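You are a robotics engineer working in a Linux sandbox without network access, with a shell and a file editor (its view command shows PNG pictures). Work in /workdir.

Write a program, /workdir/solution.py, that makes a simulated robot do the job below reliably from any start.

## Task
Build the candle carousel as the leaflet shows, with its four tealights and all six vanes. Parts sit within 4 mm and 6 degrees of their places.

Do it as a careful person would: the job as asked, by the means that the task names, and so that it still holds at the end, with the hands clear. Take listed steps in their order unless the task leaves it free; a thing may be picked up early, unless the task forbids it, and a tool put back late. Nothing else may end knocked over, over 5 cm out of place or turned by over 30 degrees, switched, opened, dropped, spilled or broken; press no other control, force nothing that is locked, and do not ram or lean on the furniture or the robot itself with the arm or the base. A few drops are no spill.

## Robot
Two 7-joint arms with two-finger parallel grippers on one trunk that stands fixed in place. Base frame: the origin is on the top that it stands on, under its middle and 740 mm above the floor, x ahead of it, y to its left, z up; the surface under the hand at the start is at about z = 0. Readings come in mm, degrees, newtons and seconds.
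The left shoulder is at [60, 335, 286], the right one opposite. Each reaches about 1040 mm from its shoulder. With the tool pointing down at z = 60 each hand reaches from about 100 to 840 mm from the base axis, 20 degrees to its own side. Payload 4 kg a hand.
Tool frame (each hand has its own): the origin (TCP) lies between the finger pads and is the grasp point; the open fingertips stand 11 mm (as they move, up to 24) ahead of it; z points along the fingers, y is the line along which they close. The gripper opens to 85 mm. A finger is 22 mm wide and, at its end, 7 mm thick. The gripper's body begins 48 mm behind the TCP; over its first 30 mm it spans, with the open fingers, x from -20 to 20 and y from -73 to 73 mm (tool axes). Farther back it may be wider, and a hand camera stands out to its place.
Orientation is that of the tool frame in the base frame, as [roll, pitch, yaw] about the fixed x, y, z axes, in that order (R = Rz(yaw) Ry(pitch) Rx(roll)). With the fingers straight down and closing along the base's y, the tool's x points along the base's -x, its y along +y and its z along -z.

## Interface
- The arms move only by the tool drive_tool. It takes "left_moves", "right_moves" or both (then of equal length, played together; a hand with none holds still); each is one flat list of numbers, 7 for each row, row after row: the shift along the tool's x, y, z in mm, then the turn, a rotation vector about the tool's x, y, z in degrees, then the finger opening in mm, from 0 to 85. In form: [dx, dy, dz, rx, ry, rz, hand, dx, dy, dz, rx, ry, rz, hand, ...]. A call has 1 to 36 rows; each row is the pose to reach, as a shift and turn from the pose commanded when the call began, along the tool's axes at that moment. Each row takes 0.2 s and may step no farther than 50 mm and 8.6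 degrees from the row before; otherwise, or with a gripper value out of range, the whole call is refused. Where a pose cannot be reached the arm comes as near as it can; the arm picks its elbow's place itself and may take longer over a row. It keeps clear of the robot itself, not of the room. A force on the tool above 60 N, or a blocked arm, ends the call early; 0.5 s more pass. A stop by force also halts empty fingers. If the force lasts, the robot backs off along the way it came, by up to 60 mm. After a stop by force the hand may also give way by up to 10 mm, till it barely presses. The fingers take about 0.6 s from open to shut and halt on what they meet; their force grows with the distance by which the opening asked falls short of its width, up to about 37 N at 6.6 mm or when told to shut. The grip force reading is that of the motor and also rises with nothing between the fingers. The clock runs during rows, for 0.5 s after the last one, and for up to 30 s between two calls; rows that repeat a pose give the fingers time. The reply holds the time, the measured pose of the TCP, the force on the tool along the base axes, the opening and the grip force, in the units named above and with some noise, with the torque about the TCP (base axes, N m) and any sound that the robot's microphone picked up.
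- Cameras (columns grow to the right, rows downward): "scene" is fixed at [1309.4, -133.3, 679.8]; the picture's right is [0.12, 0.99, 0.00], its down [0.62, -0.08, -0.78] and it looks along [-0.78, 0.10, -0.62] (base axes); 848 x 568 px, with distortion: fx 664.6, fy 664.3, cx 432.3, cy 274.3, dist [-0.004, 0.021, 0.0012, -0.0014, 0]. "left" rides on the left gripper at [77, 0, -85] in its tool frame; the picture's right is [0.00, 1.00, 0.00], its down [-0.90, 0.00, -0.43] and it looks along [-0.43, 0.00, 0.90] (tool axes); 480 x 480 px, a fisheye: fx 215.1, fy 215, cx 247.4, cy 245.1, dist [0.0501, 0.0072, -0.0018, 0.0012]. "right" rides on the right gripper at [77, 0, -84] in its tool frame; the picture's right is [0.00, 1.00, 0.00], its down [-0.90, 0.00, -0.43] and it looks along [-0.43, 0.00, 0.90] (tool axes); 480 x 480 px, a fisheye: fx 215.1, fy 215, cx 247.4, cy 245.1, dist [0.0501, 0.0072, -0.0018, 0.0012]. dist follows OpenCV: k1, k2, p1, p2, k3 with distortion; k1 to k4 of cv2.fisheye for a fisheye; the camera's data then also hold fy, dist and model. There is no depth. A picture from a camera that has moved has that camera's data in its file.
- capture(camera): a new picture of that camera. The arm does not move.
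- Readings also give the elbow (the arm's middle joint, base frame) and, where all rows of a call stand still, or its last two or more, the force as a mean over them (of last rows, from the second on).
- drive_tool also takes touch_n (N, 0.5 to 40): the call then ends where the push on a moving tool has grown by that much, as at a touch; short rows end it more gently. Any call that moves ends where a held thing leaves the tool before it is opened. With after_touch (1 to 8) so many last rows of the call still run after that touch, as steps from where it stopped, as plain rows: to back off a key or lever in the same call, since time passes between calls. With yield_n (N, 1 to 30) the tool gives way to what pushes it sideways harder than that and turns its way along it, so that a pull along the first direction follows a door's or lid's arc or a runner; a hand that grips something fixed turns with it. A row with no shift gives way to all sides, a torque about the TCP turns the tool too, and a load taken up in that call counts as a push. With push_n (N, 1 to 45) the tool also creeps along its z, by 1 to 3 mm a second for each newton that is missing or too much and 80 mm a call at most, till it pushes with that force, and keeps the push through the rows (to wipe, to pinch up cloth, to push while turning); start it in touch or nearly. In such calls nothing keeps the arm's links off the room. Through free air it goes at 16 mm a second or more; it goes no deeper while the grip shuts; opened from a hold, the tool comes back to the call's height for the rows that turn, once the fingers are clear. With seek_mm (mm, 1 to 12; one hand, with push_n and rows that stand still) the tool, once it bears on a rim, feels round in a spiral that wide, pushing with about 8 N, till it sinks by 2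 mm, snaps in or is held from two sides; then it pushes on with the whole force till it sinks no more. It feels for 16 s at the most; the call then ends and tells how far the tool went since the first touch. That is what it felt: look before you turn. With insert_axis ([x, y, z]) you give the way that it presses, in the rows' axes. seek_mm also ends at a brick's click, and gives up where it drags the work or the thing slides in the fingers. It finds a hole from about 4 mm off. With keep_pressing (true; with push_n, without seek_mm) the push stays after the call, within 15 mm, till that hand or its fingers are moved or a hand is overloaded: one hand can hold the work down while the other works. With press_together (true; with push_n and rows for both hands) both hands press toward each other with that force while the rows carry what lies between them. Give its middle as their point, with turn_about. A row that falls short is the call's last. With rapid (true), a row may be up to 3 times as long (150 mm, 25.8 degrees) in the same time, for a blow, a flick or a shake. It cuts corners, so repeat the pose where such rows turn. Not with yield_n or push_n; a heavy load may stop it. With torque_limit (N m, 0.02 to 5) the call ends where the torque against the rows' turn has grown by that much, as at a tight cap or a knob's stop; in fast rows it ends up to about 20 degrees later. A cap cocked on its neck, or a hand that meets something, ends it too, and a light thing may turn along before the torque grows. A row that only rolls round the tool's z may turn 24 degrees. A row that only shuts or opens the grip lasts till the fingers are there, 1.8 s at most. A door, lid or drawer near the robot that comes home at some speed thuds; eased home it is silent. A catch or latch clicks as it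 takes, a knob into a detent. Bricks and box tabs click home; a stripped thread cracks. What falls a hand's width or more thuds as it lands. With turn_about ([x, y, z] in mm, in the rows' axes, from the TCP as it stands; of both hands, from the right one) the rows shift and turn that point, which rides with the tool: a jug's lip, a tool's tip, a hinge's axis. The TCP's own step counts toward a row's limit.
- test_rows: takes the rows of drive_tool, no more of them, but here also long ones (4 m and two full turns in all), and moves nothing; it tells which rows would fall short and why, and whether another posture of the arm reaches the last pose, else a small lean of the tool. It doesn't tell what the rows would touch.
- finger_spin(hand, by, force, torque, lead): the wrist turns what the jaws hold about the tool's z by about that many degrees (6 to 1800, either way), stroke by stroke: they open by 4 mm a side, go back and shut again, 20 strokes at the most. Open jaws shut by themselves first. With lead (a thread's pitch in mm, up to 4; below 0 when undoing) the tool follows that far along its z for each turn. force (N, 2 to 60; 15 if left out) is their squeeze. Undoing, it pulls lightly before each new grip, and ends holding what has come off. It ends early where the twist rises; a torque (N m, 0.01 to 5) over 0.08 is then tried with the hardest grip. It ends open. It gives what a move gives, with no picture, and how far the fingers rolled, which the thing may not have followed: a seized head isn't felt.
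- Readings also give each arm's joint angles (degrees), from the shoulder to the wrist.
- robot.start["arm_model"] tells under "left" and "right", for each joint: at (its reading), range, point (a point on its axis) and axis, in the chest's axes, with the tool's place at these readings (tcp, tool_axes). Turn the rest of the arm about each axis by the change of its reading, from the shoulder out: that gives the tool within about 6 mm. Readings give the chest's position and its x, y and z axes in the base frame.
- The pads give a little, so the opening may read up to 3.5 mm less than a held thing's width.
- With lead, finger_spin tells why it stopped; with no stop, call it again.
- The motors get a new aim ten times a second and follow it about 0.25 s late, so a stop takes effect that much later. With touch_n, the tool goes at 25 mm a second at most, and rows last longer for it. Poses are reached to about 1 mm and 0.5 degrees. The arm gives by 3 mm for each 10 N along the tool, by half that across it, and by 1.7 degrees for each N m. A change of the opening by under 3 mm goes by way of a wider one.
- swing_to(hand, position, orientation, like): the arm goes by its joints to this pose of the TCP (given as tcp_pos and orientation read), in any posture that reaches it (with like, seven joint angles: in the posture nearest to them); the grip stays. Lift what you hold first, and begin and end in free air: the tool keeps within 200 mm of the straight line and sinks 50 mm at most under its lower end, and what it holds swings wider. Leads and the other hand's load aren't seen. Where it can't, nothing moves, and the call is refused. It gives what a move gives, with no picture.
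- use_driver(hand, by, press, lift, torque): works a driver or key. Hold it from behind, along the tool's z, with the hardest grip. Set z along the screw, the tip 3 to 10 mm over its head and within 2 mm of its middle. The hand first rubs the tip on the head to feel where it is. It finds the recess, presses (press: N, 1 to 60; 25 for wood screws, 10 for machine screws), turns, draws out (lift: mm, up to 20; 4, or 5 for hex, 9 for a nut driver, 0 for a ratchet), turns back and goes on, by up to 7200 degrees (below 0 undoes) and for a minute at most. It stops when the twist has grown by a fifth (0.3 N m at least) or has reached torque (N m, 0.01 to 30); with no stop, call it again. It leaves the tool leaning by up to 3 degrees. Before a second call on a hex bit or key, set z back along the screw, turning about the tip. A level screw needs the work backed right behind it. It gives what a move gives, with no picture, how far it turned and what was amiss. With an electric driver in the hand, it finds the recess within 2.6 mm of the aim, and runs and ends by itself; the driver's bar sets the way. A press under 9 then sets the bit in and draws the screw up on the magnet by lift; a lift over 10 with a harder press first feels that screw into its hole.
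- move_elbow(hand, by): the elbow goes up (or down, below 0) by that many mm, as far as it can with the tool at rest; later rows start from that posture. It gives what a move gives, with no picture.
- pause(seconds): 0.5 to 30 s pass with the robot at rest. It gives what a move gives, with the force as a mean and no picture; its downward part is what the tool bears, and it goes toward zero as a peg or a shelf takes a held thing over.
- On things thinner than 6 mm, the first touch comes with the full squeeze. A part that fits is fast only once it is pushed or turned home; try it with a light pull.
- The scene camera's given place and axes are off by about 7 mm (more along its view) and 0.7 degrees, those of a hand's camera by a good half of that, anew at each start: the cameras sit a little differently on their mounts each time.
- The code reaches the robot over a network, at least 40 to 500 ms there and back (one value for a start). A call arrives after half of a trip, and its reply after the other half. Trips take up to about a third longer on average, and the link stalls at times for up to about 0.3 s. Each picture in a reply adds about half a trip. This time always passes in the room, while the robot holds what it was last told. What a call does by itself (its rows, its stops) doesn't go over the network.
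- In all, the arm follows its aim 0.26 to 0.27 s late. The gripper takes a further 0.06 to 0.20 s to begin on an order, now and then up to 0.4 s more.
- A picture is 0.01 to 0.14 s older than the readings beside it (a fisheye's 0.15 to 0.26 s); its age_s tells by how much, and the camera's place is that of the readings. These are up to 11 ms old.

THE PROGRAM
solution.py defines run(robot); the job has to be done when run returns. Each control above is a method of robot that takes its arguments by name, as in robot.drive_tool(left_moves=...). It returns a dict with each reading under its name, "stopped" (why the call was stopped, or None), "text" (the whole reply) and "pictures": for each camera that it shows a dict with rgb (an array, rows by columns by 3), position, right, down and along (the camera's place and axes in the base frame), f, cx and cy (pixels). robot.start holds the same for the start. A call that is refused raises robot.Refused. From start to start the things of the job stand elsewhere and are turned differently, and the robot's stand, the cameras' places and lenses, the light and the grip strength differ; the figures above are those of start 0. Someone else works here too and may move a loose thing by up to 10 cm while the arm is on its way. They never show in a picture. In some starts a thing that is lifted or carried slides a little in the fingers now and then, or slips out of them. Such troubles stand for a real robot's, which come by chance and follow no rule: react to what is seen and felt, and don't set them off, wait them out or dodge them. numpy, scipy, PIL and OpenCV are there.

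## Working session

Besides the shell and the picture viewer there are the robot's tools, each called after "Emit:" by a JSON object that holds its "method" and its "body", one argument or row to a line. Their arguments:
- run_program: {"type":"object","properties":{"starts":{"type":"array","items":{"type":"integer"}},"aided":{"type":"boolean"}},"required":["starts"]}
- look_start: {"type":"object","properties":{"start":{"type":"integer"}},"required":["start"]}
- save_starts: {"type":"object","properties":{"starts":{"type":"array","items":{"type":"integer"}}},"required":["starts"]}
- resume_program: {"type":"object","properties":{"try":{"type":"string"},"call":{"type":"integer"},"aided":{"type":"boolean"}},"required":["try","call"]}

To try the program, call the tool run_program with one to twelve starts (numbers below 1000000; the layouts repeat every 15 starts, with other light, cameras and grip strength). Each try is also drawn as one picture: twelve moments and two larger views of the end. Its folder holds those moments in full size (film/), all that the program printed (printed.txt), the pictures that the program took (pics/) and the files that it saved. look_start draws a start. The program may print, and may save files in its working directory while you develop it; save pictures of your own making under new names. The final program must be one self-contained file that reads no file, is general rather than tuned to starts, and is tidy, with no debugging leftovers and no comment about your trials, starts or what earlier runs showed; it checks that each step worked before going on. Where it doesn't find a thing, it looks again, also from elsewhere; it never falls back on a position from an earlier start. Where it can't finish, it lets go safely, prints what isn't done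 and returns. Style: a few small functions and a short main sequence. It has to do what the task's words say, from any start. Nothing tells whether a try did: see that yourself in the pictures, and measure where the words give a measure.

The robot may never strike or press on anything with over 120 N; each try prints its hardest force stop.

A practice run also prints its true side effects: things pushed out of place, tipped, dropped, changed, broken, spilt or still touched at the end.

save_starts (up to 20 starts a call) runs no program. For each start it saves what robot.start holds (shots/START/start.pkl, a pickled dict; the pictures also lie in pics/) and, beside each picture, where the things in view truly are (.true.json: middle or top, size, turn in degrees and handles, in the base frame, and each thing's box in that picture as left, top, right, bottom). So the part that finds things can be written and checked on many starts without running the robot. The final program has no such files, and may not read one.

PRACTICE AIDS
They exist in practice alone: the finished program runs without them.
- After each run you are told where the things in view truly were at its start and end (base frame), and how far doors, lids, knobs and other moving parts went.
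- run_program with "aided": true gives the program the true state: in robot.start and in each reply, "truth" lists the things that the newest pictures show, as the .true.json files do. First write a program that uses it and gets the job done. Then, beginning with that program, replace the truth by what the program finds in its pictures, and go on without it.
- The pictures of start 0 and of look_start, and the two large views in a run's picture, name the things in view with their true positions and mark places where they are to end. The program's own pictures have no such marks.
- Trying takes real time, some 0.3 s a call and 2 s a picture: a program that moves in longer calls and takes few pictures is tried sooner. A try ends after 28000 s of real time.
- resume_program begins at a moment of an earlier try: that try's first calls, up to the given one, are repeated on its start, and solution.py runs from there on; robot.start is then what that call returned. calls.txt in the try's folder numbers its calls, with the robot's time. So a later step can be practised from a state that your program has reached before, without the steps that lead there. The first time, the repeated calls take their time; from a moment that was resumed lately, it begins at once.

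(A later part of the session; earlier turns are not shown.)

```bash
cd /workdir && ls && wc -l src/*.py && cat build.sh && cat src/a_geom.py src/b_shapes.py
```

```text
__pycache__
build.sh
dev.py
explib.py
geo.py
m1.txt
m2.txt
m_base.py
m_col.py
m_dim.py
m_side.py
m_vane.py
mock.py
mont.py
pics
runs
shots
solution.py
src
src_old1
src_old2
start0
t.py
t_find.py
t_sight.py
ticks.py
v
xb.pkl
   86 src/a_geom.py
  146 src/b_shapes.py
  261 src/c_vision.py
  318 src/d_arm.py
  121 src/e_work.py
  396 src/f_grasp.py
   93 src/z_debug.py
 1421 total
# sh build.sh [checkpoint file]
cd /workdir; cat src/[a-z]_*.py > solution.py
if [ -n "$1" ]; then echo "_RESUME = pickle.loads(base64.b64decode('$(base64 -w0 $1)'))" >> solution.py; else echo "_RESUME = None" >> solution.py; fi
python3 -m py_compile solution.py
"""Builds the candle carousel: tealights and posts, spindle, bridge, hub, vanes.

Every part has a small solid model. Its edges are fitted to the pictures of the hand
cameras where it lies, while it is held and after it is let go, so that each grasp and each
insertion is aimed by what was just seen and is checked afterwards. One hand works while the
other watches from the side. Units are mm, degrees and newtons.
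"""
import collections
import functools
import itertools

import cv2
import numpy as np
from scipy.spatial import ConvexHull, cKDTree
from scipy.spatial.transform import Rotation

inv, norm = np.linalg.inv, np.linalg.norm
random = np.random.default_rng(0)


# ------------------------------------------------------------------ geometry
# A pose is a 4 x 4 matrix. These helpers also take and give stacks of poses.

def rigid(shift, turn):
    T = np.zeros((*shift.shape[:-1], 4, 4))
    T[..., :3, :3], T[..., :3, 3], T[..., 3, 3] = turn.as_matrix(), shift, 1
    return T


def pose(x=0, y=0, z=0, yaw=0, pitch=0, roll=0):
    v = np.stack(np.broadcast_arrays(x, y, z, yaw, pitch, roll), -1).astype(float)
    return rigid(v[..., :3], Rotation.from_euler("ZYX", v[..., 3:], degrees=True))


def twist(v):
    """The pose for a shift and a rotation vector."""
    v = np.array(v, float)
    return rigid(v[..., :3], Rotation.from_rotvec(v[..., 3:], degrees=True))


def untwist(T):
    return np.r_[T[:3, 3], Rotation.from_matrix(T[:3, :3]).as_rotvec(degrees=True)]


def apply(T, points):
    moved = np.atleast_2d(points) @ T[..., :3, :3].swapaxes(-1, -2) + T[..., None, :3, 3]
    return moved[..., 0, :] if np.ndim(points) == 1 else moved


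def shifted(T, by):
    return pose(*np.transpose(by)) @ T


def unit(v):
    return v / (norm(v, axis=-1, keepdims=True) + 1e-12)


def bearing(v):
    return np.degrees(np.arctan2(v[..., 1], v[..., 0]))


def toward(angle):
    return np.array([np.cos(np.radians(angle)), np.sin(np.radians(angle)), 0])


def wrap(angle, period=360):
    return (angle + period / 2) % period - period / 2


def tilt(T):
    return np.degrees(np.arccos(np.clip(T[..., 2, 2], -1, 1)))


def over(value, limit):
    return np.maximum(0, value - limit)


def grid(*axes):
    return np.array(list(itertools.product(*axes)), float)


def span(half, step):
    n = int(round(half / step))
    return np.arange(-n, n + 1) * float(step)


# ------------------------------------------------------------------ shapes

RED, BROWN, WOOD, BRASS, ANY = 1, 22, 33, 40, np.nan    # hues


def circle(r, z, x=0, y=0):
    a = np.linspace(0, 2 * np.pi, 24 if r < 12 else 40 if r < 50 else 90, endpoint=False)
    return np.c_[x + r * np.cos(a), y + r * np.sin(a), np.full(len(a), z)]


def rod(r, z0, z1, x=0, y=0):
    return np.r_[circle(r, z0, x, y), circle(r, z1, x, y)]


def box(xs, ys, zs):
    return grid(xs, ys, zs)


class Shape:
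    """Convex solids, each with a hue, and level outlines whose left side is the darker.

    The probe is a point that shows the shape's main hue. The shape looks the same after a
    turn by its period about z; a round one has none. Upright on its mat, it is hidden up to
    the height of its holder.
    """

    def __init__(self, solids, outlines=(), name="", probe=(0, 0, 0), period=0, holder=-1):
        self.name, self.probe, self.period, self.holder = name, probe, period, holder
        self.main_hue = next((hue for _, hue in solids if not np.isnan(hue)), ANY)
        self.planes, self.balls, edges = [], [], []
        for corners, hue in solids:
            hull = ConvexHull(corners)
            faces = hull.equations
            self.planes.append(np.unique(faces.round(4), axis=0))
            middle = corners.mean(0)
            self.balls.append((middle, norm(corners - middle, axis=1).max()))
            for i, k in itertools.product(range(len(faces)), range(3)):
                j = hull.neighbors[i, k]
                if i < j and faces[i, :3] @ faces[j, :3] < 0.9995:
                    a, b = corners[np.delete(hull.simplices[i], k)]
                    n, m = faces[i, :3], faces[j, :3]
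                    edges.append((a, b, n, m, n + m, hue, False))
        up = np.array([0, 0, 1.0])
        for line in outlines:
            for a, b in zip(line, np.roll(line, -1, axis=0)):
                edges.append((a, b, up, up, np.cross(b - a, up), ANY, True))
        samples = []
        for a, b, n, m, out, hue, drawn in edges:
            count = max(1, int(round(norm(b - a) / 3)))
            for t in (np.arange(count) + 0.5) / count:
                samples.append((a + t * (b - a), unit(b - a), n, m, unit(out), hue, drawn))
        (self.points, self.along, self.face_a, self.face_b, self.outward,
         self.hue, self.drawn) = map(np.array, zip(*samples))
        self.sharp = self.drawn | ((self.face_a * self.face_b).sum(1) < 0.7)
        self.corners = box(*zip(self.points.min(0), self.points.max(0)))
        self.middle = self.corners.mean(0)
        self.outline = np.vstack([c[::1 + len(c) // 30] for c, _ in solids] + [self.points[::60]])

    def facing(self, eye):
        """The edge samples that are outlines or creases as seen from the eye."""
        ray = unit(eye - self.points)
        a, b = (ray * self.face_a).sum(1), (ray * self.face_b).sum(1)
        return np.flatnonzero((a * b < 0) | (self.sharp & (np.minimum(a, b) > 0.12)))

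    def hides(self, points, eye):
        """Which points lie behind or within the solids as seen from the eye."""
        hidden = np.zeros(len(points), bool)
        rays = unit(points - eye)
        for planes, (middle, radius) in zip(self.planes, self.balls):
            near = np.flatnonzero((rays @ (middle - eye)) ** 2 > norm(middle - eye) ** 2 - radius ** 2)
            if len(near) == 0:
                continue
            start = points[near] @ planes[:, :3].T + planes[:, 3] + 0.25
            slope = (eye - points[near]) @ planes[:, :3].T
            t = -start / np.where(abs(slope) < 1e-9, 1e-9, slope)
            enter = np.where(slope <= -1e-9, t, 0).max(1, initial=0)
            leave = np.where(slope > -1e-9, t, 1).min(1, initial=1)
            hidden[near] |= enter < leave
        return hidden

    def distance(self, points):
        """A lower bound of the distance from the solids to the nearest of the points."""
        return min((points @ p[:, :3].T + p[:, 3]).max(1).min() for p in self.planes)


def slot(angle):
    corners = [[SLOT + dx * 6.3, dy * 3.8, 20] for dx, dy in ((-1, -1), (1, -1), (1, 1), (-1, 1))]
    return apply(pose(yaw=angle), corners)


def blade():
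    outline = [(32, 6), (89, 18), (95.5, 11), (98, 3)]
    corners = [(x, s * y, z) for x, y in outline for s in (-1, 1) for z in (-1.2, 1.2)]
    return apply(pose(z=18, roll=25), corners)


def fingertip(opening):
    """How far the fingertips stand ahead of the TCP."""
    return np.sqrt(57 ** 2 - (opening / 2 - 6) ** 2) - 33


@functools.cache
def gripper(opening, with_camera=True):
    tip, y = fingertip(opening), opening / 2
    solids = [box((-20, 20), (-40, 40), (-78, -48)), rod(46, -310, -90),
              box((-66, -38), (-16, 16), (-115, -82))]
    for side in ([1, 1, 1], [1, -1, 1]):
        solids.append(np.r_[box((-11.5, 11.5), (y, y + 8), [tip + 0.5]),
                            box((-11.5, 11.5), (y, y + 15), [tip - 38])] * side)
        solids.append(np.r_[box((-19, 19), (y + 1, y + 30), [tip - 33]),
                            box((-20, 20), (6, 54 + y / 2), (-78, -55))] * side)
    if with_camera:
        solids.append(box((58, 104), (-18, 18), (-125, -76)))
    return Shape([(corners, ANY) for corners in solids])


SPAN, SLOT, MAT = 58, 20, 9    # socket and slot distances from the axis; the mats' thickness
RINGS = [76 * toward(a)[:2] for a in (50, 130, 230, 310)]
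HEXAGON = [34.64 * toward(a)[:2] for a in range(30, 390, 60)]

BASE = Shape([(rod(105, 0, 18), BROWN), (rod(11, 18, 42), BRASS)]
             + [(rod(12.5, 18, 35, x), BROWN) for x in (-SPAN, SPAN)],
             [circle(4.3, 42)] + [circle(7.8, 35, x) for x in (-SPAN, SPAN)]
             + [circle(20.5, 24, *c) for c in RINGS] + [circle(23, 24, *c)[::-1] for c in RINGS],
             name="base", probe=(0, 40, 18), period=180)
POST = Shape([(np.r_[circle(5.5, 0), rod(7, 1.5, 128)], WOOD), (rod(4.5, 128, 143), WOOD)],
             name="post", probe=(0, 0, 70), holder=23)
TEALIGHT = Shape([(rod(19, 0, 15.5), ANY), (rod(17.8, 15.5, 15.9), RED)],
                 name="tealight", probe=(8, 0, 16))
SPINDLE = Shape([(rod(2.5, 0, 22), ANY), (rod(38, 22, 27), WOOD), (rod(7, 27, 104.5), WOOD),
                 (rod(3, 104.5, 170), ANY)],
                name="spindle", probe=(0, 0, 90), holder=31)
BRIDGE = Shape([(box((-72, 72), (-11, 11), (0, 12)), BROWN)],
               [circle(5, 12, -SPAN), circle(4, 12), circle(5, 12, SPAN)],
               name="bridge", probe=(20, 0, 12), period=180)
HUB = Shape([(np.array([(*c, z) for c in HEXAGON for z in (0, 20)]), RED),
             (np.r_[rod(8, 20, 44), circle(6, 46)], RED)],
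            [slot(a) for a in range(0, 360, 60)],
            name="hub", probe=(0, 0, 46), period=60)
VANE = Shape([(np.r_[box((-5, 5), (-2.5, 2.5), [-2]), box((-6, 6), (-3.5, 3.5), (0, 12))], WOOD),
              (box((-6, 36), (-3.5, 3.5), (12, 24)), WOOD), (blade(), WOOD)],
             name="vane", probe=(70, 0, 19), period=360, holder=23)
COLUMN = Shape([(rod(48, 0, 340), ANY)], name="column")    # what the arms and the mast stand on
```

```bash
cd /workdir && cat src/d_arm.py
```

```text
# ------------------------------------------------------------------ arms

DOWN = pose(yaw=180, roll=180)    # fingers down, the camera looking along +x
UPPER_ARM, FOREARM, WRIST = 421, 314, 310    # the last is from the wrist to the TCP
NEAREST, FARTHEST, MOST_BEND = 268, 720, 106    # the wrist's easy range: from the shoulder, degrees


def hand_pose(x, y, z, heading, lean=0, roll=0):
    """A tool pose. With a negative lean the wrist tips over toward the camera's side."""
    return pose(x, y, z, heading, lean, roll) @ DOWN


def hand_values(T):
    return np.r_[T[:3, 3], Rotation.from_matrix((T @ DOWN)[:3, :3]).as_euler("ZYX", degrees=True)]


def viewpoint(target, heading, distance, lean=0, off_axis=0):
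    """The tool pose whose camera sees the target from that far, off_axis toward the fingers."""
    angle = np.radians(25.5 + off_axis)
    back = pose(distance * np.sin(angle) - 77, 0, 85 - distance * np.cos(angle))
    return hand_pose(*target, heading, lean) @ back


class Trouble(Exception):
    """A step did not work out."""


class Arm:
    def __init__(self, robot, name, readings):
        self.robot, self.name, self.readings = robot, name, readings
        self.side = 1 if name == "left" else -1
        self.shoulder = np.add(robot.start["arm_model"][name]["point"][1], readings["chest position"])
        self.goal, self.opening, self.mount = self.T, 85.0, np.eye(4)
        self.other = None
        self.load = self.hold = None    # the held body, posed in the tool's frame, and where it is held

    def reading(self, key):
        return self.readings[f"{self.name}_{key}"]

    @property
    def T(self):
        return pose(*self.reading("tcp_pos"), *self.reading("orientation")[::-1])

    @property
    def width(self):
        return self.reading("grip_width")

    def body(self, with_camera=True):
        return Body(gripper(round(self.width), with_camera), self.T)

    def elbow(self, T):
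        """Where the elbow is with the tool at this pose: up, and a little outward."""
        line = apply(T, (0, 0, -WRIST)) - self.shoulder
        length = norm(line, axis=-1, keepdims=True)
        along = np.minimum(UPPER_ARM, (UPPER_ARM ** 2 - FOREARM ** 2 + length ** 2) / (2 * length))
        aside = unit(np.cross((0, 0, 1), line))
        out = unit(np.cross(unit(line), aside) + 0.3 * self.side * aside)
        return self.shoulder + along * unit(line) + np.sqrt(UPPER_ARM ** 2 - along ** 2) * out

    def wrist(self, T):
        """The last three joint angles for a pose: the forearm's twist, the bend and the spin."""
        elbow = self.elbow(T)
        forearm = unit(apply(T, (0, 0, -WRIST)) - elbow)
        x, y, z = np.moveaxis((forearm[..., None] * T[..., :3, :3]).sum(-2), -1, 0)
        hinges = unit(np.cross(elbow - self.shoulder, forearm)) * unit(np.cross(forearm, T[..., :3, 2]))
        return np.degrees([np.arccos(hinges.sum(-1)), np.arccos(z), np.arctan2(-y, x)])

    def strain(self, T):
        """How far a pose lies outside of what the arm reaches at ease with its elbow up."""
        line = apply(T, (0, 0, -WRIST)) - self.shoulder
        reach, (turn, bend, spin) = norm(line, axis=-1), self.wrist(T)
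        return (over(reach, FARTHEST) + over(NEAREST, reach) + over(170, norm(line[..., :2], axis=-1)) / 5
                + over(turn, 140) + 3 * over(bend, MOST_BEND) + over(15, bend) + over(abs(spin), 150) / 3)

    def winding(self, poses):
        """How far the last joint would pass its stop on the way through the poses."""
        spins = np.r_[self.reading("joint angles")[6], self.wrist(poses)[2]]
        return over(abs(np.unwrap(spins, period=360)[1:]), 175).max()

    def raise_elbow(self):
        if self.reading("elbow")[2] < self.elbow(self.T)[2] - 30:
            self.readings.update(self.robot.move_elbow(hand=self.name, by=400))

    def rows(self, poses):
        values = [(*untwist(inv(self.goal) @ T), self.opening) for T in poses]
        return {self.name + "_moves": np.ravel(values).tolist()}

    def reaches(self, poses):
        """Asks the robot whether it could run through the poses."""
        some = poses[np.linspace(0, len(poses) - 1, min(len(poses), 30)).round().astype(int)]
        try:
            return "fall short" not in self.robot.test_rows(**self.rows(some))["text"]
        except self.robot.Refused:
            return False

    def misses(self, T):
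        error = untwist(inv(T) @ self.T)
        return norm(error[:3]) > 12 or norm(error[3:]) > 5

    def drive(self, poses, **options):
        """Runs through the poses. Returns False where it was stopped or fell short."""
        for part in np.array_split(poses, len(poses) // 21 + 1):
            reply = self.robot.drive_tool(**self.rows(part), **options)
            self.readings.update(reply)
            if reply["stopped"]:
                way = unit(part[-1][:3, 3] - self.goal[:3, 3])
                self.goal = shifted(self.goal, way * (way @ (self.T - self.goal)[:3, 3]))
                if norm(untwist(inv(self.goal) @ self.T) * [1, 1, 1, 2, 2, 2]) > 5:
                    self.goal = self.T
            else:
                self.goal = self.T if self.misses(part[-1]) else part[-1]
            if self.load and self.width < 1.5:
                raise Trouble(f"the {self.load.shape.name} slipped out of the fingers")
            if reply["stopped"] or self.misses(part[-1]):
                return False
        return True

    def move(self, T, step=10, **options):
        """A straight move from the commanded pose."""
        change = untwist(inv(self.goal) @ T)
        count = int(max(norm(change[:3]) / step, norm(change[3:]) / 2)) + 1
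        return self.drive(self.goal @ twist(np.linspace(0 * change, change, count + 1)[1:]), **options)

    def rise(self, by, **options):
        return self.move(shifted(self.goal, (0, 0, by)), **options)

    def aim(self, T, point=(0, 0, 0), within=0.6, tries=4):
        """Nudges the tool till a point that rides with it is where the pose T would have it.

        Each move ends a little off at random, so only part of an error is corrected.
        Returns False where it met something.
        """
        goal = T
        for _ in range(tries):
            if not self.move(goal, step=4, touch_n=4):
                return False
            error = apply(T, point) - apply(self.T, point)
            if norm(error[:2]) < within and abs(error[2]) < max(1, within):
                break
            goal = shifted(goal, error * (0.7 if norm(error) > 2.5 else 0.4))
        return True

    def grip(self, opening):
        self.opening = float(np.clip(opening, 0, 85))
        self.drive(self.goal[None])

    def look(self):
        view = View(self.robot.capture(camera=self.name)["pictures"][self.name], self.name, self.mount)
        view.grippers = [self.body(False), self.other.body()]
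        return view


# ------------------------------------------------------------------ the bench

class Bench:
    """The two arms and what is known of the things on the table."""

    def __init__(self, robot):
        readings = dict(robot.start)
        self.arms = self.left, self.right = Arm(robot, "left", readings), Arm(robot, "right", readings)
        self.left.other, self.right.other = self.right, self.left
        self.columns = [Body(COLUMN, pose(*xy)) for xy in ((0, 0), *(a.shoulder[:2] for a in self.arms))]
        self.base, self.loose, self.fitted = None, [], []
        self.lost = []    # parts to be looked for, at their last known poses
        self.taken = np.zeros((0, 3))    # points of the things as first seen; their holders stay there
        self.area = None    # the sides of the polygon round those points

    def things(self, *ignored):
        return [b for b in [self.base, *self.loose, *self.fitted] if b and b not in ignored]

    def around(self, *ignored):
        return self.things(*ignored) + self.columns

    def placed(self, shape):
        return [b for b in self.fitted if b.shape is shape]

    def move(self, body, T):
        """Gives a body a new pose; what rides on it goes along."""
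        for rider in self.fitted if body is self.base else self.placed(VANE) if body.shape is HUB else []:
            rider.T = T @ inv(body.T) @ rider.T
        body.T = T

    def lose(self, body):
        self.loose = [b for b in self.loose if b is not body]
        self.lost.append(body)

    def mark_area(self):
        self.taken = np.vstack([b.points[::5] for b in self.things()])
        self.area = ConvexHull(self.taken[:, :2]).equations

    def outside(self, points):
        """How far points lie outside of the area where the parts were laid out."""
        if self.area is None:
            return np.full(points.shape[:-1], np.inf)
        return (points[..., :2] @ self.area[:, :2].T + self.area[:, 2]).max(-1)

    def unknown(self, points):
        """The height up to which other things, such as the leaflet, may stand at these points."""
        return np.clip(1.7 * (self.outside(points) - 70), MAT, 280)

    def headroom(self, points, margin):
        """For each set of points, how far it is above the things within a margin of it."""
        floor = np.full(points.shape[:-1], float(MAT))
        for body in self.things():
            radius = norm((body.points - body.middle)[:, :2], axis=1).max() + margin
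            near = norm((points - body.middle)[..., :2], axis=-1) < radius
            floor[near] = np.maximum(floor[near], body.points[:, 2].max())
        return (points[..., 2] - floor).min(-1)

    def robot_points(self, arm):
        """Points on the columns and on the other hand."""
        return np.vstack([b.points[::8] for b in [*self.columns, arm.other.body()]])

    def obstacles(self, *ignored):
        return np.vstack([b.points[::9 if b in self.columns else 4] for b in self.around(*ignored)])


def clearance(T, opening, obstacles):
    near = obstacles[norm(obstacles - apply(T, (0, 0, -100)), axis=1) < 240]
    return gripper(round(opening)).distance(apply(inv(T), near)) if len(near) else 100


def cramp(T, opening, obstacles):
    """The cost of having the hand this near to other things."""
    room = clearance(T, opening, obstacles)
    return 2 * over(20, room) + 40 * over(4, room)


def cheapest(costs, extra):
    """The least sum of a known cost and an extra that is dear to work out, and its index."""
    best = (np.inf, None)
    for i in np.argsort(costs):
        if costs[i] >= min(best[0], 1000):
            break
        best = min(best, (costs[i] + extra(i), i), key=lambda pair: pair[0])
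    return best


# ------------------------------------------------------------------ travelling

def through(rows, step):
    """Evenly spaced hand values through the given ones."""
    legs = [rows[:1]]
    for a, b in zip(rows, rows[1:]):
        count = int(np.ceil(max(norm(b[:3] - a[:3]) / step, abs(b - a)[3:].sum() / 8) - 0.01))
        legs.append(np.linspace(a, b, count + 1)[1:])
    return np.vstack(legs)


def routes(start, end, low):
    """Ways between two hand values, turning either way round: straight ones, then detours."""
    for i in itertools.count():
        goal = np.r_[end[:3], start[3] + wrap(end[3] - start[3]) + (0, 360, -360)[i % 3], end[4:]]
        shares = np.repeat([[1 / 3], [2 / 3]], 6, axis=1)
        if i >= 3:
            shares = np.sort(random.uniform(-0.3, 1.3, (2, 2)).clip(0, 1), axis=0).repeat(3, axis=1)
        rows = np.vstack([start, start + shares * (goal - start), goal])
        if i >= 3:
            rows[1:3, :2] += random.choice((0, 40, 90)) * random.normal(size=2)
            rows[1:3, 4:] *= random.choice((0, 1), (2, 1))
        if low:
            rows[1:3, 2] = min(start[2], goal[2])
        yield through(rows, 35)


def lifted(bench, arm, rows, outline):
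    """The way lifted over what stands near it, up first and down last."""
    points = apply(hand_pose(*rows.T), outline)
    room = np.minimum(bench.headroom(points, 45 if arm.load else 80),
                      (points[..., 2] - bench.unknown(points)).min(1))
    needs = rows[:, 2] + over(18, room)
    heights = np.minimum(np.maximum.accumulate(needs), np.maximum.accumulate(needs[::-1])[::-1])
    return through(np.vstack([rows[0], np.c_[rows[:, :2], heights, rows[:, 3:]]]), 35 if arm.load else 48)


def plan_way(bench, arm, T):
    """Poses that lead the hand to above T: short, easy on the arm, and with a load low."""
    second = apply(arm.load.T, arm.load.shape.outline) if arm.load else gripper(round(arm.opening)).outline
    outline = np.vstack([arm.body().shape.outline, second])
    robot, ways = cKDTree(bench.robot_points(arm)), []
    for rows in itertools.islice(routes(hand_values(arm.goal), hand_values(T), bool(arm.load)), 240):
        poses = hand_pose(*lifted(bench, arm, rows, outline).T)
        crowd = over(45, robot.query(apply(poses, outline[::3]), distance_upper_bound=45)[0].min(1))
        stress = arm.strain(poses) + crowd
        unease = stress.max() - max(stress[0], arm.strain(T)) + 3 * arm.winding(poses)
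        length = len(poses) + (poses[:, 2, 3].sum() / 150 if arm.load else 0)
        ways.append((length + 3 * over(unease, 0) + 0.2 * stress.sum(), unease, poses))
        if len(ways) in (30 if arm.load else 3, 90) and min(ways, key=lambda way: way[0])[1] < 3:
            break
    for _, _, poses in sorted(ways, key=lambda way: way[0])[:10]:
        if arm.reaches(np.r_[poses, T[None]]):
            return poses
        note("way refused")  #D
    raise Trouble(f"the {arm.name} hand finds no way")


def travel(bench, arm, T):
    """Goes to the pose over all that stands on the way, and feels its way down at the end."""
    arm.raise_elbow()
    poses = plan_way(bench, arm, T)
    ease = untwist(inv(poses[-1]) @ poses[-2:][0])
    poses = np.r_[poses[1:-1], poses[-1] @ twist(np.outer((0.25, 0.05, 0), ease))]
    for part in np.array_split(poses, len(poses) // 21 + 1):
        if not arm.drive(part):
            raise Trouble(f"the {arm.name} hand was held up on its way")
        arm.raise_elbow()
    if arm.goal[2, 3] > T[2, 3] + 1 and not arm.move(T, touch_n=5):
        arm.rise(20)
        raise Trouble(f"the {arm.name} hand met something on its way down")


def retire(bench, arm):
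    """Takes the hand up and aside, out of the other's way."""
    T = hand_pose(500, 290 * arm.side, 330, -70 * -arm.side)
    if arm.misses(T):
        travel(bench, arm, T)
```

```bash
cd /workdir && cat src/c_vision.py src/e_work.py
```

```text
# ------------------------------------------------------------------ vision

class Body:
    """A shape at a pose. A fit may move it by about `give`, along and about the axes of `frame`."""

    def __init__(self, shape, T, give=(0,) * 6, frame=None):
        self.shape, self.T, self.give = shape, T, np.array(give, float)
        self.frame = pose(*T[:3, 3]) if frame is None else frame
        self.support = 0.0

    @property
    def points(self):
        return apply(self.T, self.shape.points)

    @property
    def middle(self):
        return apply(self.T, self.shape.middle)

    def hides(self, points, eye):
        return self.shape.hides(apply(inv(self.T), points), apply(inv(self.T), eye))

    def moved(self, v):
        return self.frame @ twist(v) @ inv(self.frame) @ self.T


class View:
    """A picture of a fisheye hand camera, with the camera's pose."""

    def __init__(self, picture, hand, mount):
        self.hand, self.lens = hand, picture
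        u, _, v = np.linalg.svd(np.array([picture[k] for k in ("right", "down", "along")]).T)
        self.T = pose(*picture["position"])
        self.T[:3, :3] = u @ v
        self.T = self.T @ mount
        self.rgb = np.asarray(picture["rgb"], np.float32)
        self.hsv = cv2.cvtColor(cv2.GaussianBlur(self.rgb, (0, 0), 0.7) / 255, cv2.COLOR_RGB2HSV)
        self.grippers, self.maps = [], {}

    @property
    def eye(self):
        return self.T[:3, 3]

    def project(self, points, T=None):
        T = self.T if T is None else T
        q = (points - T[:3, 3]) @ T[:3, :3]
        r = np.hypot(q[..., 0], q[..., 1]) + 1e-9
        angle = np.arctan2(r, q[..., 2])
        scale = angle * np.polyval([*self.lens["dist"][::-1], 1], np.minimum(angle, 1.4) ** 2) / r
        return np.stack([self.lens["f"] * scale * q[..., 0] + self.lens["cx"],
                         self.lens["fy"] * scale * q[..., 1] + self.lens["cy"]], -1)

    def inside(self, uv):
        size = np.array(self.rgb.shape[1::-1])
        return norm(uv - size / 2, axis=-1) < size.min() / 2 - 4

    def sees(self, points):
        hidden = np.any([hand.hides(points, self.eye) for hand in self.grippers], axis=0)
        return self.inside(self.project(points)) & ~hidden

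    def at(self, image, uv):
        u, v = np.moveaxis(np.rint(uv).astype(int), -1, 0)
        return image[v.clip(0, image.shape[0] - 1), u.clip(0, image.shape[1] - 1)]

    def likeness(self, uv, hue):
        """How well the pixels' colour matches a hue, from 0 to 1."""
        h, s, _ = np.moveaxis(self.at(self.hsv, uv), -1, 0)
        like = np.exp(-(wrap(h - hue) / 13) ** 2) * np.clip(s / 0.12 - 1, 0, 1)
        return np.where(np.isnan(hue), 1, like)

    def grain(self, blur):
        """Per pixel, the direction of the nearest edge as a double-angle vector, up to length 1."""
        if blur not in self.maps:
            image = cv2.GaussianBlur(np.log(self.rgb + 30), (0, 0), 0.6)
            gx, gy = (cv2.Sobel(image, cv2.CV_32F, i, 1 - i, scale=1 / 8) for i in (1, 0))
            xx, yy, xy = (cv2.GaussianBlur((a * b).sum(2), (0, 0), blur)
                          for a, b in ((gx, gx), (gy, gy), (gx, gy)))
            self.maps[blur] = np.dstack([xx - yy, 2 * xy]) / (xx + yy + 0.004)[..., None]
        return self.maps[blur]

    def samples(self, shape, T, others=()):
        """The visible edge samples of a shape: indices, pixels and outward normals."""
        eye = apply(inv(T), self.eye)
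        index = shape.facing(eye)
        index = index[~shape.hides(shape.points[index], eye)]
        if tilt(T) < 8:
            index = index[apply(T, shape.points[index])[:, 2] > shape.holder]
        for other in [*others, *self.grippers]:
            index = index[~other.hides(apply(T, shape.points[index]), self.eye)]
        uv, ahead, out = (self.project(apply(T, shape.points[index] + 0.1 * d))
                          for d in (0, shape.along[index], shape.outward[index]))
        normal = unit(ahead - uv)[:, ::-1] * [1, -1]
        normal *= np.where(((out - uv) * normal).sum(1) < 0, -1, 1)[:, None]
        keep = self.inside(uv)
        return index[keep], uv[keep], normal[keep]

    def edges(self, shape, index, uv, normal, reach):
        """For each sample, the best edge along its normal: offset in pixels and quality."""
        steps = span(reach + 1, 0.25)
        profile = 0
        for side in (-0.8, 0, 0.8):
            q = (uv + side * normal[:, ::-1] * [1, -1])[:, None] + steps[:, None] * normal[:, None]
            profile += cv2.remap(self.rgb, q.astype(np.float32), None, cv2.INTER_CUBIC) / 3
        change, steps = profile[:, 4:] - profile[:, :-4], steps[2:-2]
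        rise = np.where(shape.drawn[index, None], np.maximum(change @ [0.7, 0.7, 0.1], 0),
                        norm(change, axis=2))
        contrast = rise / (profile[:, 2:-2].mean(2) + 30)
        within = uv[:, None] + (steps[:, None] - 1.5) * normal[:, None]
        quality = (contrast ** 2 / (contrast ** 2 + 0.1 ** 2)
                   * (0.15 + 0.85 * self.likeness(within, shape.hue[index, None])))
        peak = (rise[:, 1:-1] >= rise[:, :-2]) & (rise[:, 1:-1] > rise[:, 2:])
        best = (peak * (quality * np.exp(-0.7 * (steps / reach) ** 2))[:, 1:-1]).argmax(1) + 1
        rows = np.arange(len(uv))
        a, b, c = (rise[rows, best + k] for k in (-1, 0, 1))
        fine = np.clip(0.5 * (a - c) / np.minimum(a - 2 * b + c, -1e-6), -1, 1)
        return steps[best] + 0.25 * fine, quality[rows, best] * peak[rows, best - 1]


def match(views, shape, T, poses, others=(), blur=1.2):
    """How well the shape's edges lie on the pictures' edges, for each of some poses near T."""
    total, count = np.zeros(len(poses)), 0
    for view in views:
        index, _, normal = view.samples(shape, T, others)
        every = max(1, len(index) // 50)
        index, normal = index[::every], normal[::every]
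        uv = view.project(apply(poses, shape.points[index]))
        double = np.c_[normal[:, 0] ** 2 - normal[:, 1] ** 2, 2 * normal.prod(1)]
        score = (view.at(view.grain(blur), uv) * double).sum(2).clip(0, 1)
        colour = view.likeness(uv - (1 + blur) * normal, shape.hue[index])
        total += (score * (0.15 + 0.85 * colour)).sum(1) * every
        count += len(index) * every
    return total / (count + 10)


def best_apart(scores, marks, count, gap):
    """The indices of the best scores whose marks, a few points each, lie apart."""
    scores, chosen = scores.copy(), []
    while len(chosen) < count and scores.max() > -1:
        chosen.append(scores.argmax())
        scores[norm(marks - marks[chosen[-1]], axis=-1).max(1) < gap] = -1
    return chosen


def guesses(views, body, others, wide):
    """A few poses that suit the pictures, drawn from within `wide` times the body's give."""
    moves = wide * body.give * random.uniform(-1, 1, (int(1000 * wide), 6))
    lever = norm(apply(inv(body.frame) @ body.T, body.shape.corners), axis=1).max()
    nudge = np.minimum(body.give / 2, np.repeat([1, 60 / lever], 3))
    for blur, count, scatter in ((1.8, 16, 1.2), (1.2, 8, 0.5), (1.2, 4, 0)):
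        poses = body.moved(moves)
        scores = match(views, body.shape, body.T, poses, others, blur)
        best = best_apart(scores, apply(poses, body.shape.corners), count, 2.5)
        moves = np.repeat(moves[best], 80, axis=0)
        moves += scatter * nudge * random.normal(size=moves.shape)
    return poses[best]


def refine(views, bodies, others=(), camera_give=None, reaches=(2.5, 2, 1.5, 1.2, 1.2)):
    """Fits the bodies' poses to the edges, and with camera_give also each hand's camera.

    Sets each body's support, the share of its edges that were found. Returns the cameras'
    corrections by hand.
    """
    hands = sorted({view.hand for view in views})
    give = np.concatenate([b.give for b in bodies] + [camera_give or (0,) * 6] * len(hands))
    x = np.zeros((len(bodies) + len(hands), 6))
    starts = [Body(b.shape, b.T, frame=b.frame) for b in bodies]
    cameras = [view.T for view in views]
    for reach in reaches:
        J, misses, weights, found = [], [], [], np.zeros((len(bodies), 2))
        for (view, camera), (i, body) in itertools.product(zip(views, cameras), enumerate(bodies)):
            rest = [b for b in [*bodies, *others] if b is not body]
            index, uv, normal = view.samples(body.shape, body.T, rest)
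            if len(index) == 0:
                continue
            miss, quality = view.edges(body.shape, index, uv, normal, reach)
            found[i] += (np.minimum(1, 2 * quality) * (abs(miss) < 0.9)).sum(), len(index)
            points, j = body.shape.points[index], len(bodies) + hands.index(view.hand)
            rows = np.zeros((len(index), *x.shape))
            for k, step in enumerate(0.01 * np.eye(6)):
                by_body = view.project(apply(starts[i].moved(x[i] + step), points))
                by_camera = view.project(apply(body.T, points), camera @ twist(x[j] + step))
                rows[:, i, k], rows[:, j, k] = (100 * ((q - uv) * normal).sum(1)
                                                for q in (by_body, by_camera))
            J.append(rows.reshape(len(index), -1) * give)
            misses.append(miss)
            weights.append(quality)
        if not J:
            break
        J, miss, quality = np.vstack(J), np.concatenate(misses), np.concatenate(weights)
        known, step = x.ravel() / np.maximum(give, 1e-9), np.zeros(len(give))
        for _ in range(6):
            w = quality / (1 + ((miss - J @ step) / (0.35 * reach)) ** 2) ** 2
            step = np.linalg.solve(J.T * w @ J + np.eye(len(give)), J.T @ (w * miss) - known)
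        x += (step * give).reshape(x.shape)
        for body, start, v, (good, seen) in zip(bodies, starts, x, found):
            body.T, body.support = start.moved(v), good / (seen + 3)
        for view, camera in zip(views, cameras):
            view.T = camera @ twist(x[len(bodies) + hands.index(view.hand)])
    return {hand: twist(v) for hand, v in zip(hands, x[len(bodies):])}


def track(views, body, others=()):
    """Fits the body anew, searching ever wider round its pose while it is poorly supported."""
    def fitted(T):
        trial = Body(body.shape, T, body.give, body.frame)
        refine(views, [trial], others)
        return trial

    def merit(trial):
        way = apply(trial.T, body.shape.corners) - apply(body.T, body.shape.corners)
        return trial.support - 0.02 * np.sqrt(norm(way, axis=1).mean())

    best = fitted(body.T)
    for wide, enough in ((2, 0.88), (6, 0.65)):
        if best.support < enough:
            best = max([best, *map(fitted, guesses(views, body, others, wide))], key=merit)
    body.T, body.support = best.T, best.support
    return body


def resting(shape, T, up=1, rock=0.3):
    """A body that may have slid and turned on a level surface, and risen and rocked a little."""
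    turn = 3 if shape.period or tilt(T) > 20 else 0
    return Body(shape, T, (3, 3, up, rock, rock, turn), pose(*apply(T, shape.probe)))


def sweep(views, shape, rest, centre, radius, others):
    """Scored poses of a shape that lies in one way anywhere round a point, turned any way."""
    probe = apply(rest, shape.probe)
    spots = grid(span(radius, 4), span(radius, 4), [probe[2]])
    spots = spots[norm(spots[:, :2], axis=1) <= radius] + [*centre[:2], 0]
    shown = [v.likeness(v.project(spots), shape.main_hue) * v.sees(spots) for v in views]
    spots = spots[np.max(shown, axis=0) > 0.4]
    _, cells = np.unique(spots[:, :2] // 90, axis=0, return_inverse=True)
    period = shape.period if tilt(rest) < 20 else 360
    for cell, yaw in itertools.product(np.unique(cells), range(0, period or 1, 5)):
        group = spots[cells == cell]
        turned = pose(yaw=yaw) @ pose(*-probe) @ rest
        poses = shifted(turned, group)
        scores = match(views, shape, shifted(turned, group.mean(0)), poses, others, blur=1.8)
        yield from ((scores[i], poses[i]) for i in np.argsort(-scores)[:20])


def find(views, shape, rests, centre, radius, others=(), count=1, least=0.55, **give):
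    """Up to count bodies of a shape round a point, the best supported first."""
    swept = [hit for rest in rests for hit in sweep(views, shape, rest, centre, radius, others)]
    if not swept:
        return []
    scores, poses = map(np.array, zip(*swept))
    found = [track(views, resting(shape, poses[i], **give), others)
             for i in best_apart(scores, apply(poses, shape.corners), 4 * count + 6, 15)]
    kept = []
    for body in sorted(found, key=lambda b: -b.support):
        shown = np.mean([view.sees(body.points) for view in views])
        clear = all(norm(body.middle - other.middle) > 20
                    for other in [*kept, *others] if other.shape is shape)
        if body.support >= least and shown > 0.6 and clear:
            kept.append(body)
    return kept[:count]


# ------------------------------------------------------------------ finding things

LAID_OUT = {TEALIGHT: pose(z=MAT), POST: pose(z=MAT), SPINDLE: pose(z=MAT + 2),
            BRIDGE: pose(z=MAT + 12), HUB: pose(z=MAT), VANE: pose(z=MAT + 2.8, pitch=3)}
RESTS = {    # pitch and roll of the ways in which a part comes to lie
    TEALIGHT: [(0, 0), (90, 0), (180, 0)], POST: [(0, 0), (90, 0)], SPINDLE: [(32, 0), (104, 0)],
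    BRIDGE: [(0, 0), (0, 90)], HUB: [(0, 0), (90, 0), (133, 0)],
    VANE: [(10, -28), (4, 155), (-8, 90), (-8, -90)],
}
COUNTS = {HUB: 1, BRIDGE: 1, SPINDLE: 1, POST: 2, TEALIGHT: 4, VANE: 6}


def rests(shape):
    """The poses of a part that lies on the table, on a mat or on the base."""
    poses = [pose(pitch=pitch, roll=roll) for pitch, roll in RESTS[shape]]
    return [shifted(T, (0, 0, level - apply(T, shape.points)[:, 2].min()))
            for T in poses for level in (0, MAT, 22)]


def lookouts(bench, arm, point, distances=(300, 340, 380)):
    """Goes round a point and yields views of it, each from another side."""
    arm.opening, options = 85, grid((20, 5, 35, -10), distances)
    for heading in bearing(arm.shoulder - point) + np.array([-40, 40, 0, -90, 90, -135, 135]):
        poses = viewpoint(point, heading, options[:, 1], options[:, 0], -14)
        points = apply(poses, gripper(85).outline)
        good = ((arm.strain(poses) < 3) & (bench.headroom(points, 30) > 25)
                & ((points[..., 2] > np.minimum(bench.unknown(points), 230)).all(1)))
        for T in poses[good]:
            if clearance(T, 85, bench.robot_points(arm)) > 40:
                try:
                    travel(bench, arm, T)
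                    yield arm.look()
                except Trouble as trouble:
                    print(trouble)
                break


def find_base(bench, arm, point, radius):
    for view in lookouts(bench, arm, np.array([*point[:2], 20])):
        for base in find([view], BASE, [pose()], point, radius, bench.loose, least=0.62):
            note("base", [view], [base])  #D
            return base
    raise Trouble("the base is not to be seen")


def calibrate(bench, arm):
    """Finds how the camera really sits on the hand, from views of the base all round."""
    views, seen, base = [], [], bench.base
    for turn, distance, lean in ((20, 220, 20), (110, 250, 0), (200, 210, 25), (285, 240, -10)):
        options = grid(span(30, 10), span(30, 5))
        poses = viewpoint(base.middle, arm.side * turn + options[:, 0], distance, lean + options[:, 1])
        costs = 5 * arm.strain(poses) + abs(options).sum(1) + 3 * over(110, poses[:, 2, 3])
        T = poses[costs.argmin()]
        travel(bench, arm, T)
        views.append(arm.look())
        seen.append(track(views[-1:], Body(BASE, base.T, (6, 6, 3, 0, 0, 2))).T[:3, 3])
    A = np.vstack([np.c_[np.eye(3), -view.T[:3, :3]] for view in views] + [0.3 * np.eye(6)[2:3]])
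    guess = np.linalg.lstsq(A, np.r_[np.concatenate(seen), 0], rcond=None)[0]
    for view in views:
        view.T = view.T @ pose(*guess[3:])
    body = Body(BASE, shifted(base.T, guess[:3] - base.T[:3, 3]), (3, 3, 1, 0.1, 0.1, 3))
    rest = refine(views, [body], camera_give=(3, 3, 3, 0.5, 0.5, 0.5), reaches=(3, 2.5, 2, 1.5, 1.2, 1.2))
    note("calibrate " + ppose(pose(*guess[3:]) @ rest[arm.name]), views, [body])  #D
    if body.support > 0.8:
        arm.mount, base.T = arm.mount @ pose(*guess[3:]) @ rest[arm.name], body.T
    return body.support > 0.8


def scan(bench, arm, shapes, point):
    """Looks round a point, from up to four sides, for the parts of these shapes as laid out."""
    missing = {shape: COUNTS[shape] for shape in shapes}
    views = itertools.islice(lookouts(bench, arm, np.array([*point, 20])), 4)
    for pair in itertools.pairwise(views):
        for shape in filter(missing.get, shapes):
            found = find(pair, shape, [LAID_OUT[shape]], point, 260, bench.around(), missing[shape])
            note("scan", pair, found, bench.things())  #D
            bench.loose += sorted(found, key=lambda b: norm(b.middle - arm.shoulder))
            missing[shape] -= len(found)
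        if not any(missing.values()):
            return
    bench.lost += [Body(shape, pose(*point)) for shape in shapes for _ in range(missing[shape])]


def survey(bench):
    """Finds the base, calibrates both hand cameras on it and finds the parts."""
    retire(bench, bench.right)
    bench.base = find_base(bench, bench.left, (480, 0), 220)
    bench.mark_area()
    for arm, shapes, side in ((bench.left, (HUB, BRIDGE, SPINDLE, POST), (250, 220)),
                              (bench.right, (TEALIGHT, VANE), (700, -220))):
        for _ in range(3):
            if calibrate(bench, arm):
                break
            bench.base = find_base(bench, arm, bench.base.middle, 150)
        else:
            raise Trouble(f"the {arm.name} camera cannot be calibrated")
        scan(bench, arm, shapes, side)
        bench.mark_area()


def locate(bench, arm, shape, point, radius, distances, sides, least):
    """The best candidates for a part that lies in any way round a point."""
    views = itertools.islice(lookouts(bench, arm, np.array([*point[:2], 15]), distances), sides)
    for pair in itertools.pairwise(views):
        found = find(pair, shape, [LAID_OUT[shape], *rests(shape)], point, radius, bench.around(),
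                     3 if radius > 60 else 1, least, up=2, rock=3)
        note("locate", pair, found, bench.things())  #D
        yield from found


def seek(bench, part, radius):
    """Looks for a lost part round its last known place, from afar and then from close by."""
    arm = bench.left if part.middle[1] > 0 else bench.right
    retire(bench, arm.other)
    for hint in locate(bench, arm, part.shape, part.middle, radius, (300, 340, 380), 4, 0.5):
        for found in locate(bench, arm, part.shape, hint.middle, 30, (190, 230, 270, 310, 350), 2, 0.6):
            bench.lost.remove(part)
            bench.loose.append(found)
            return
```

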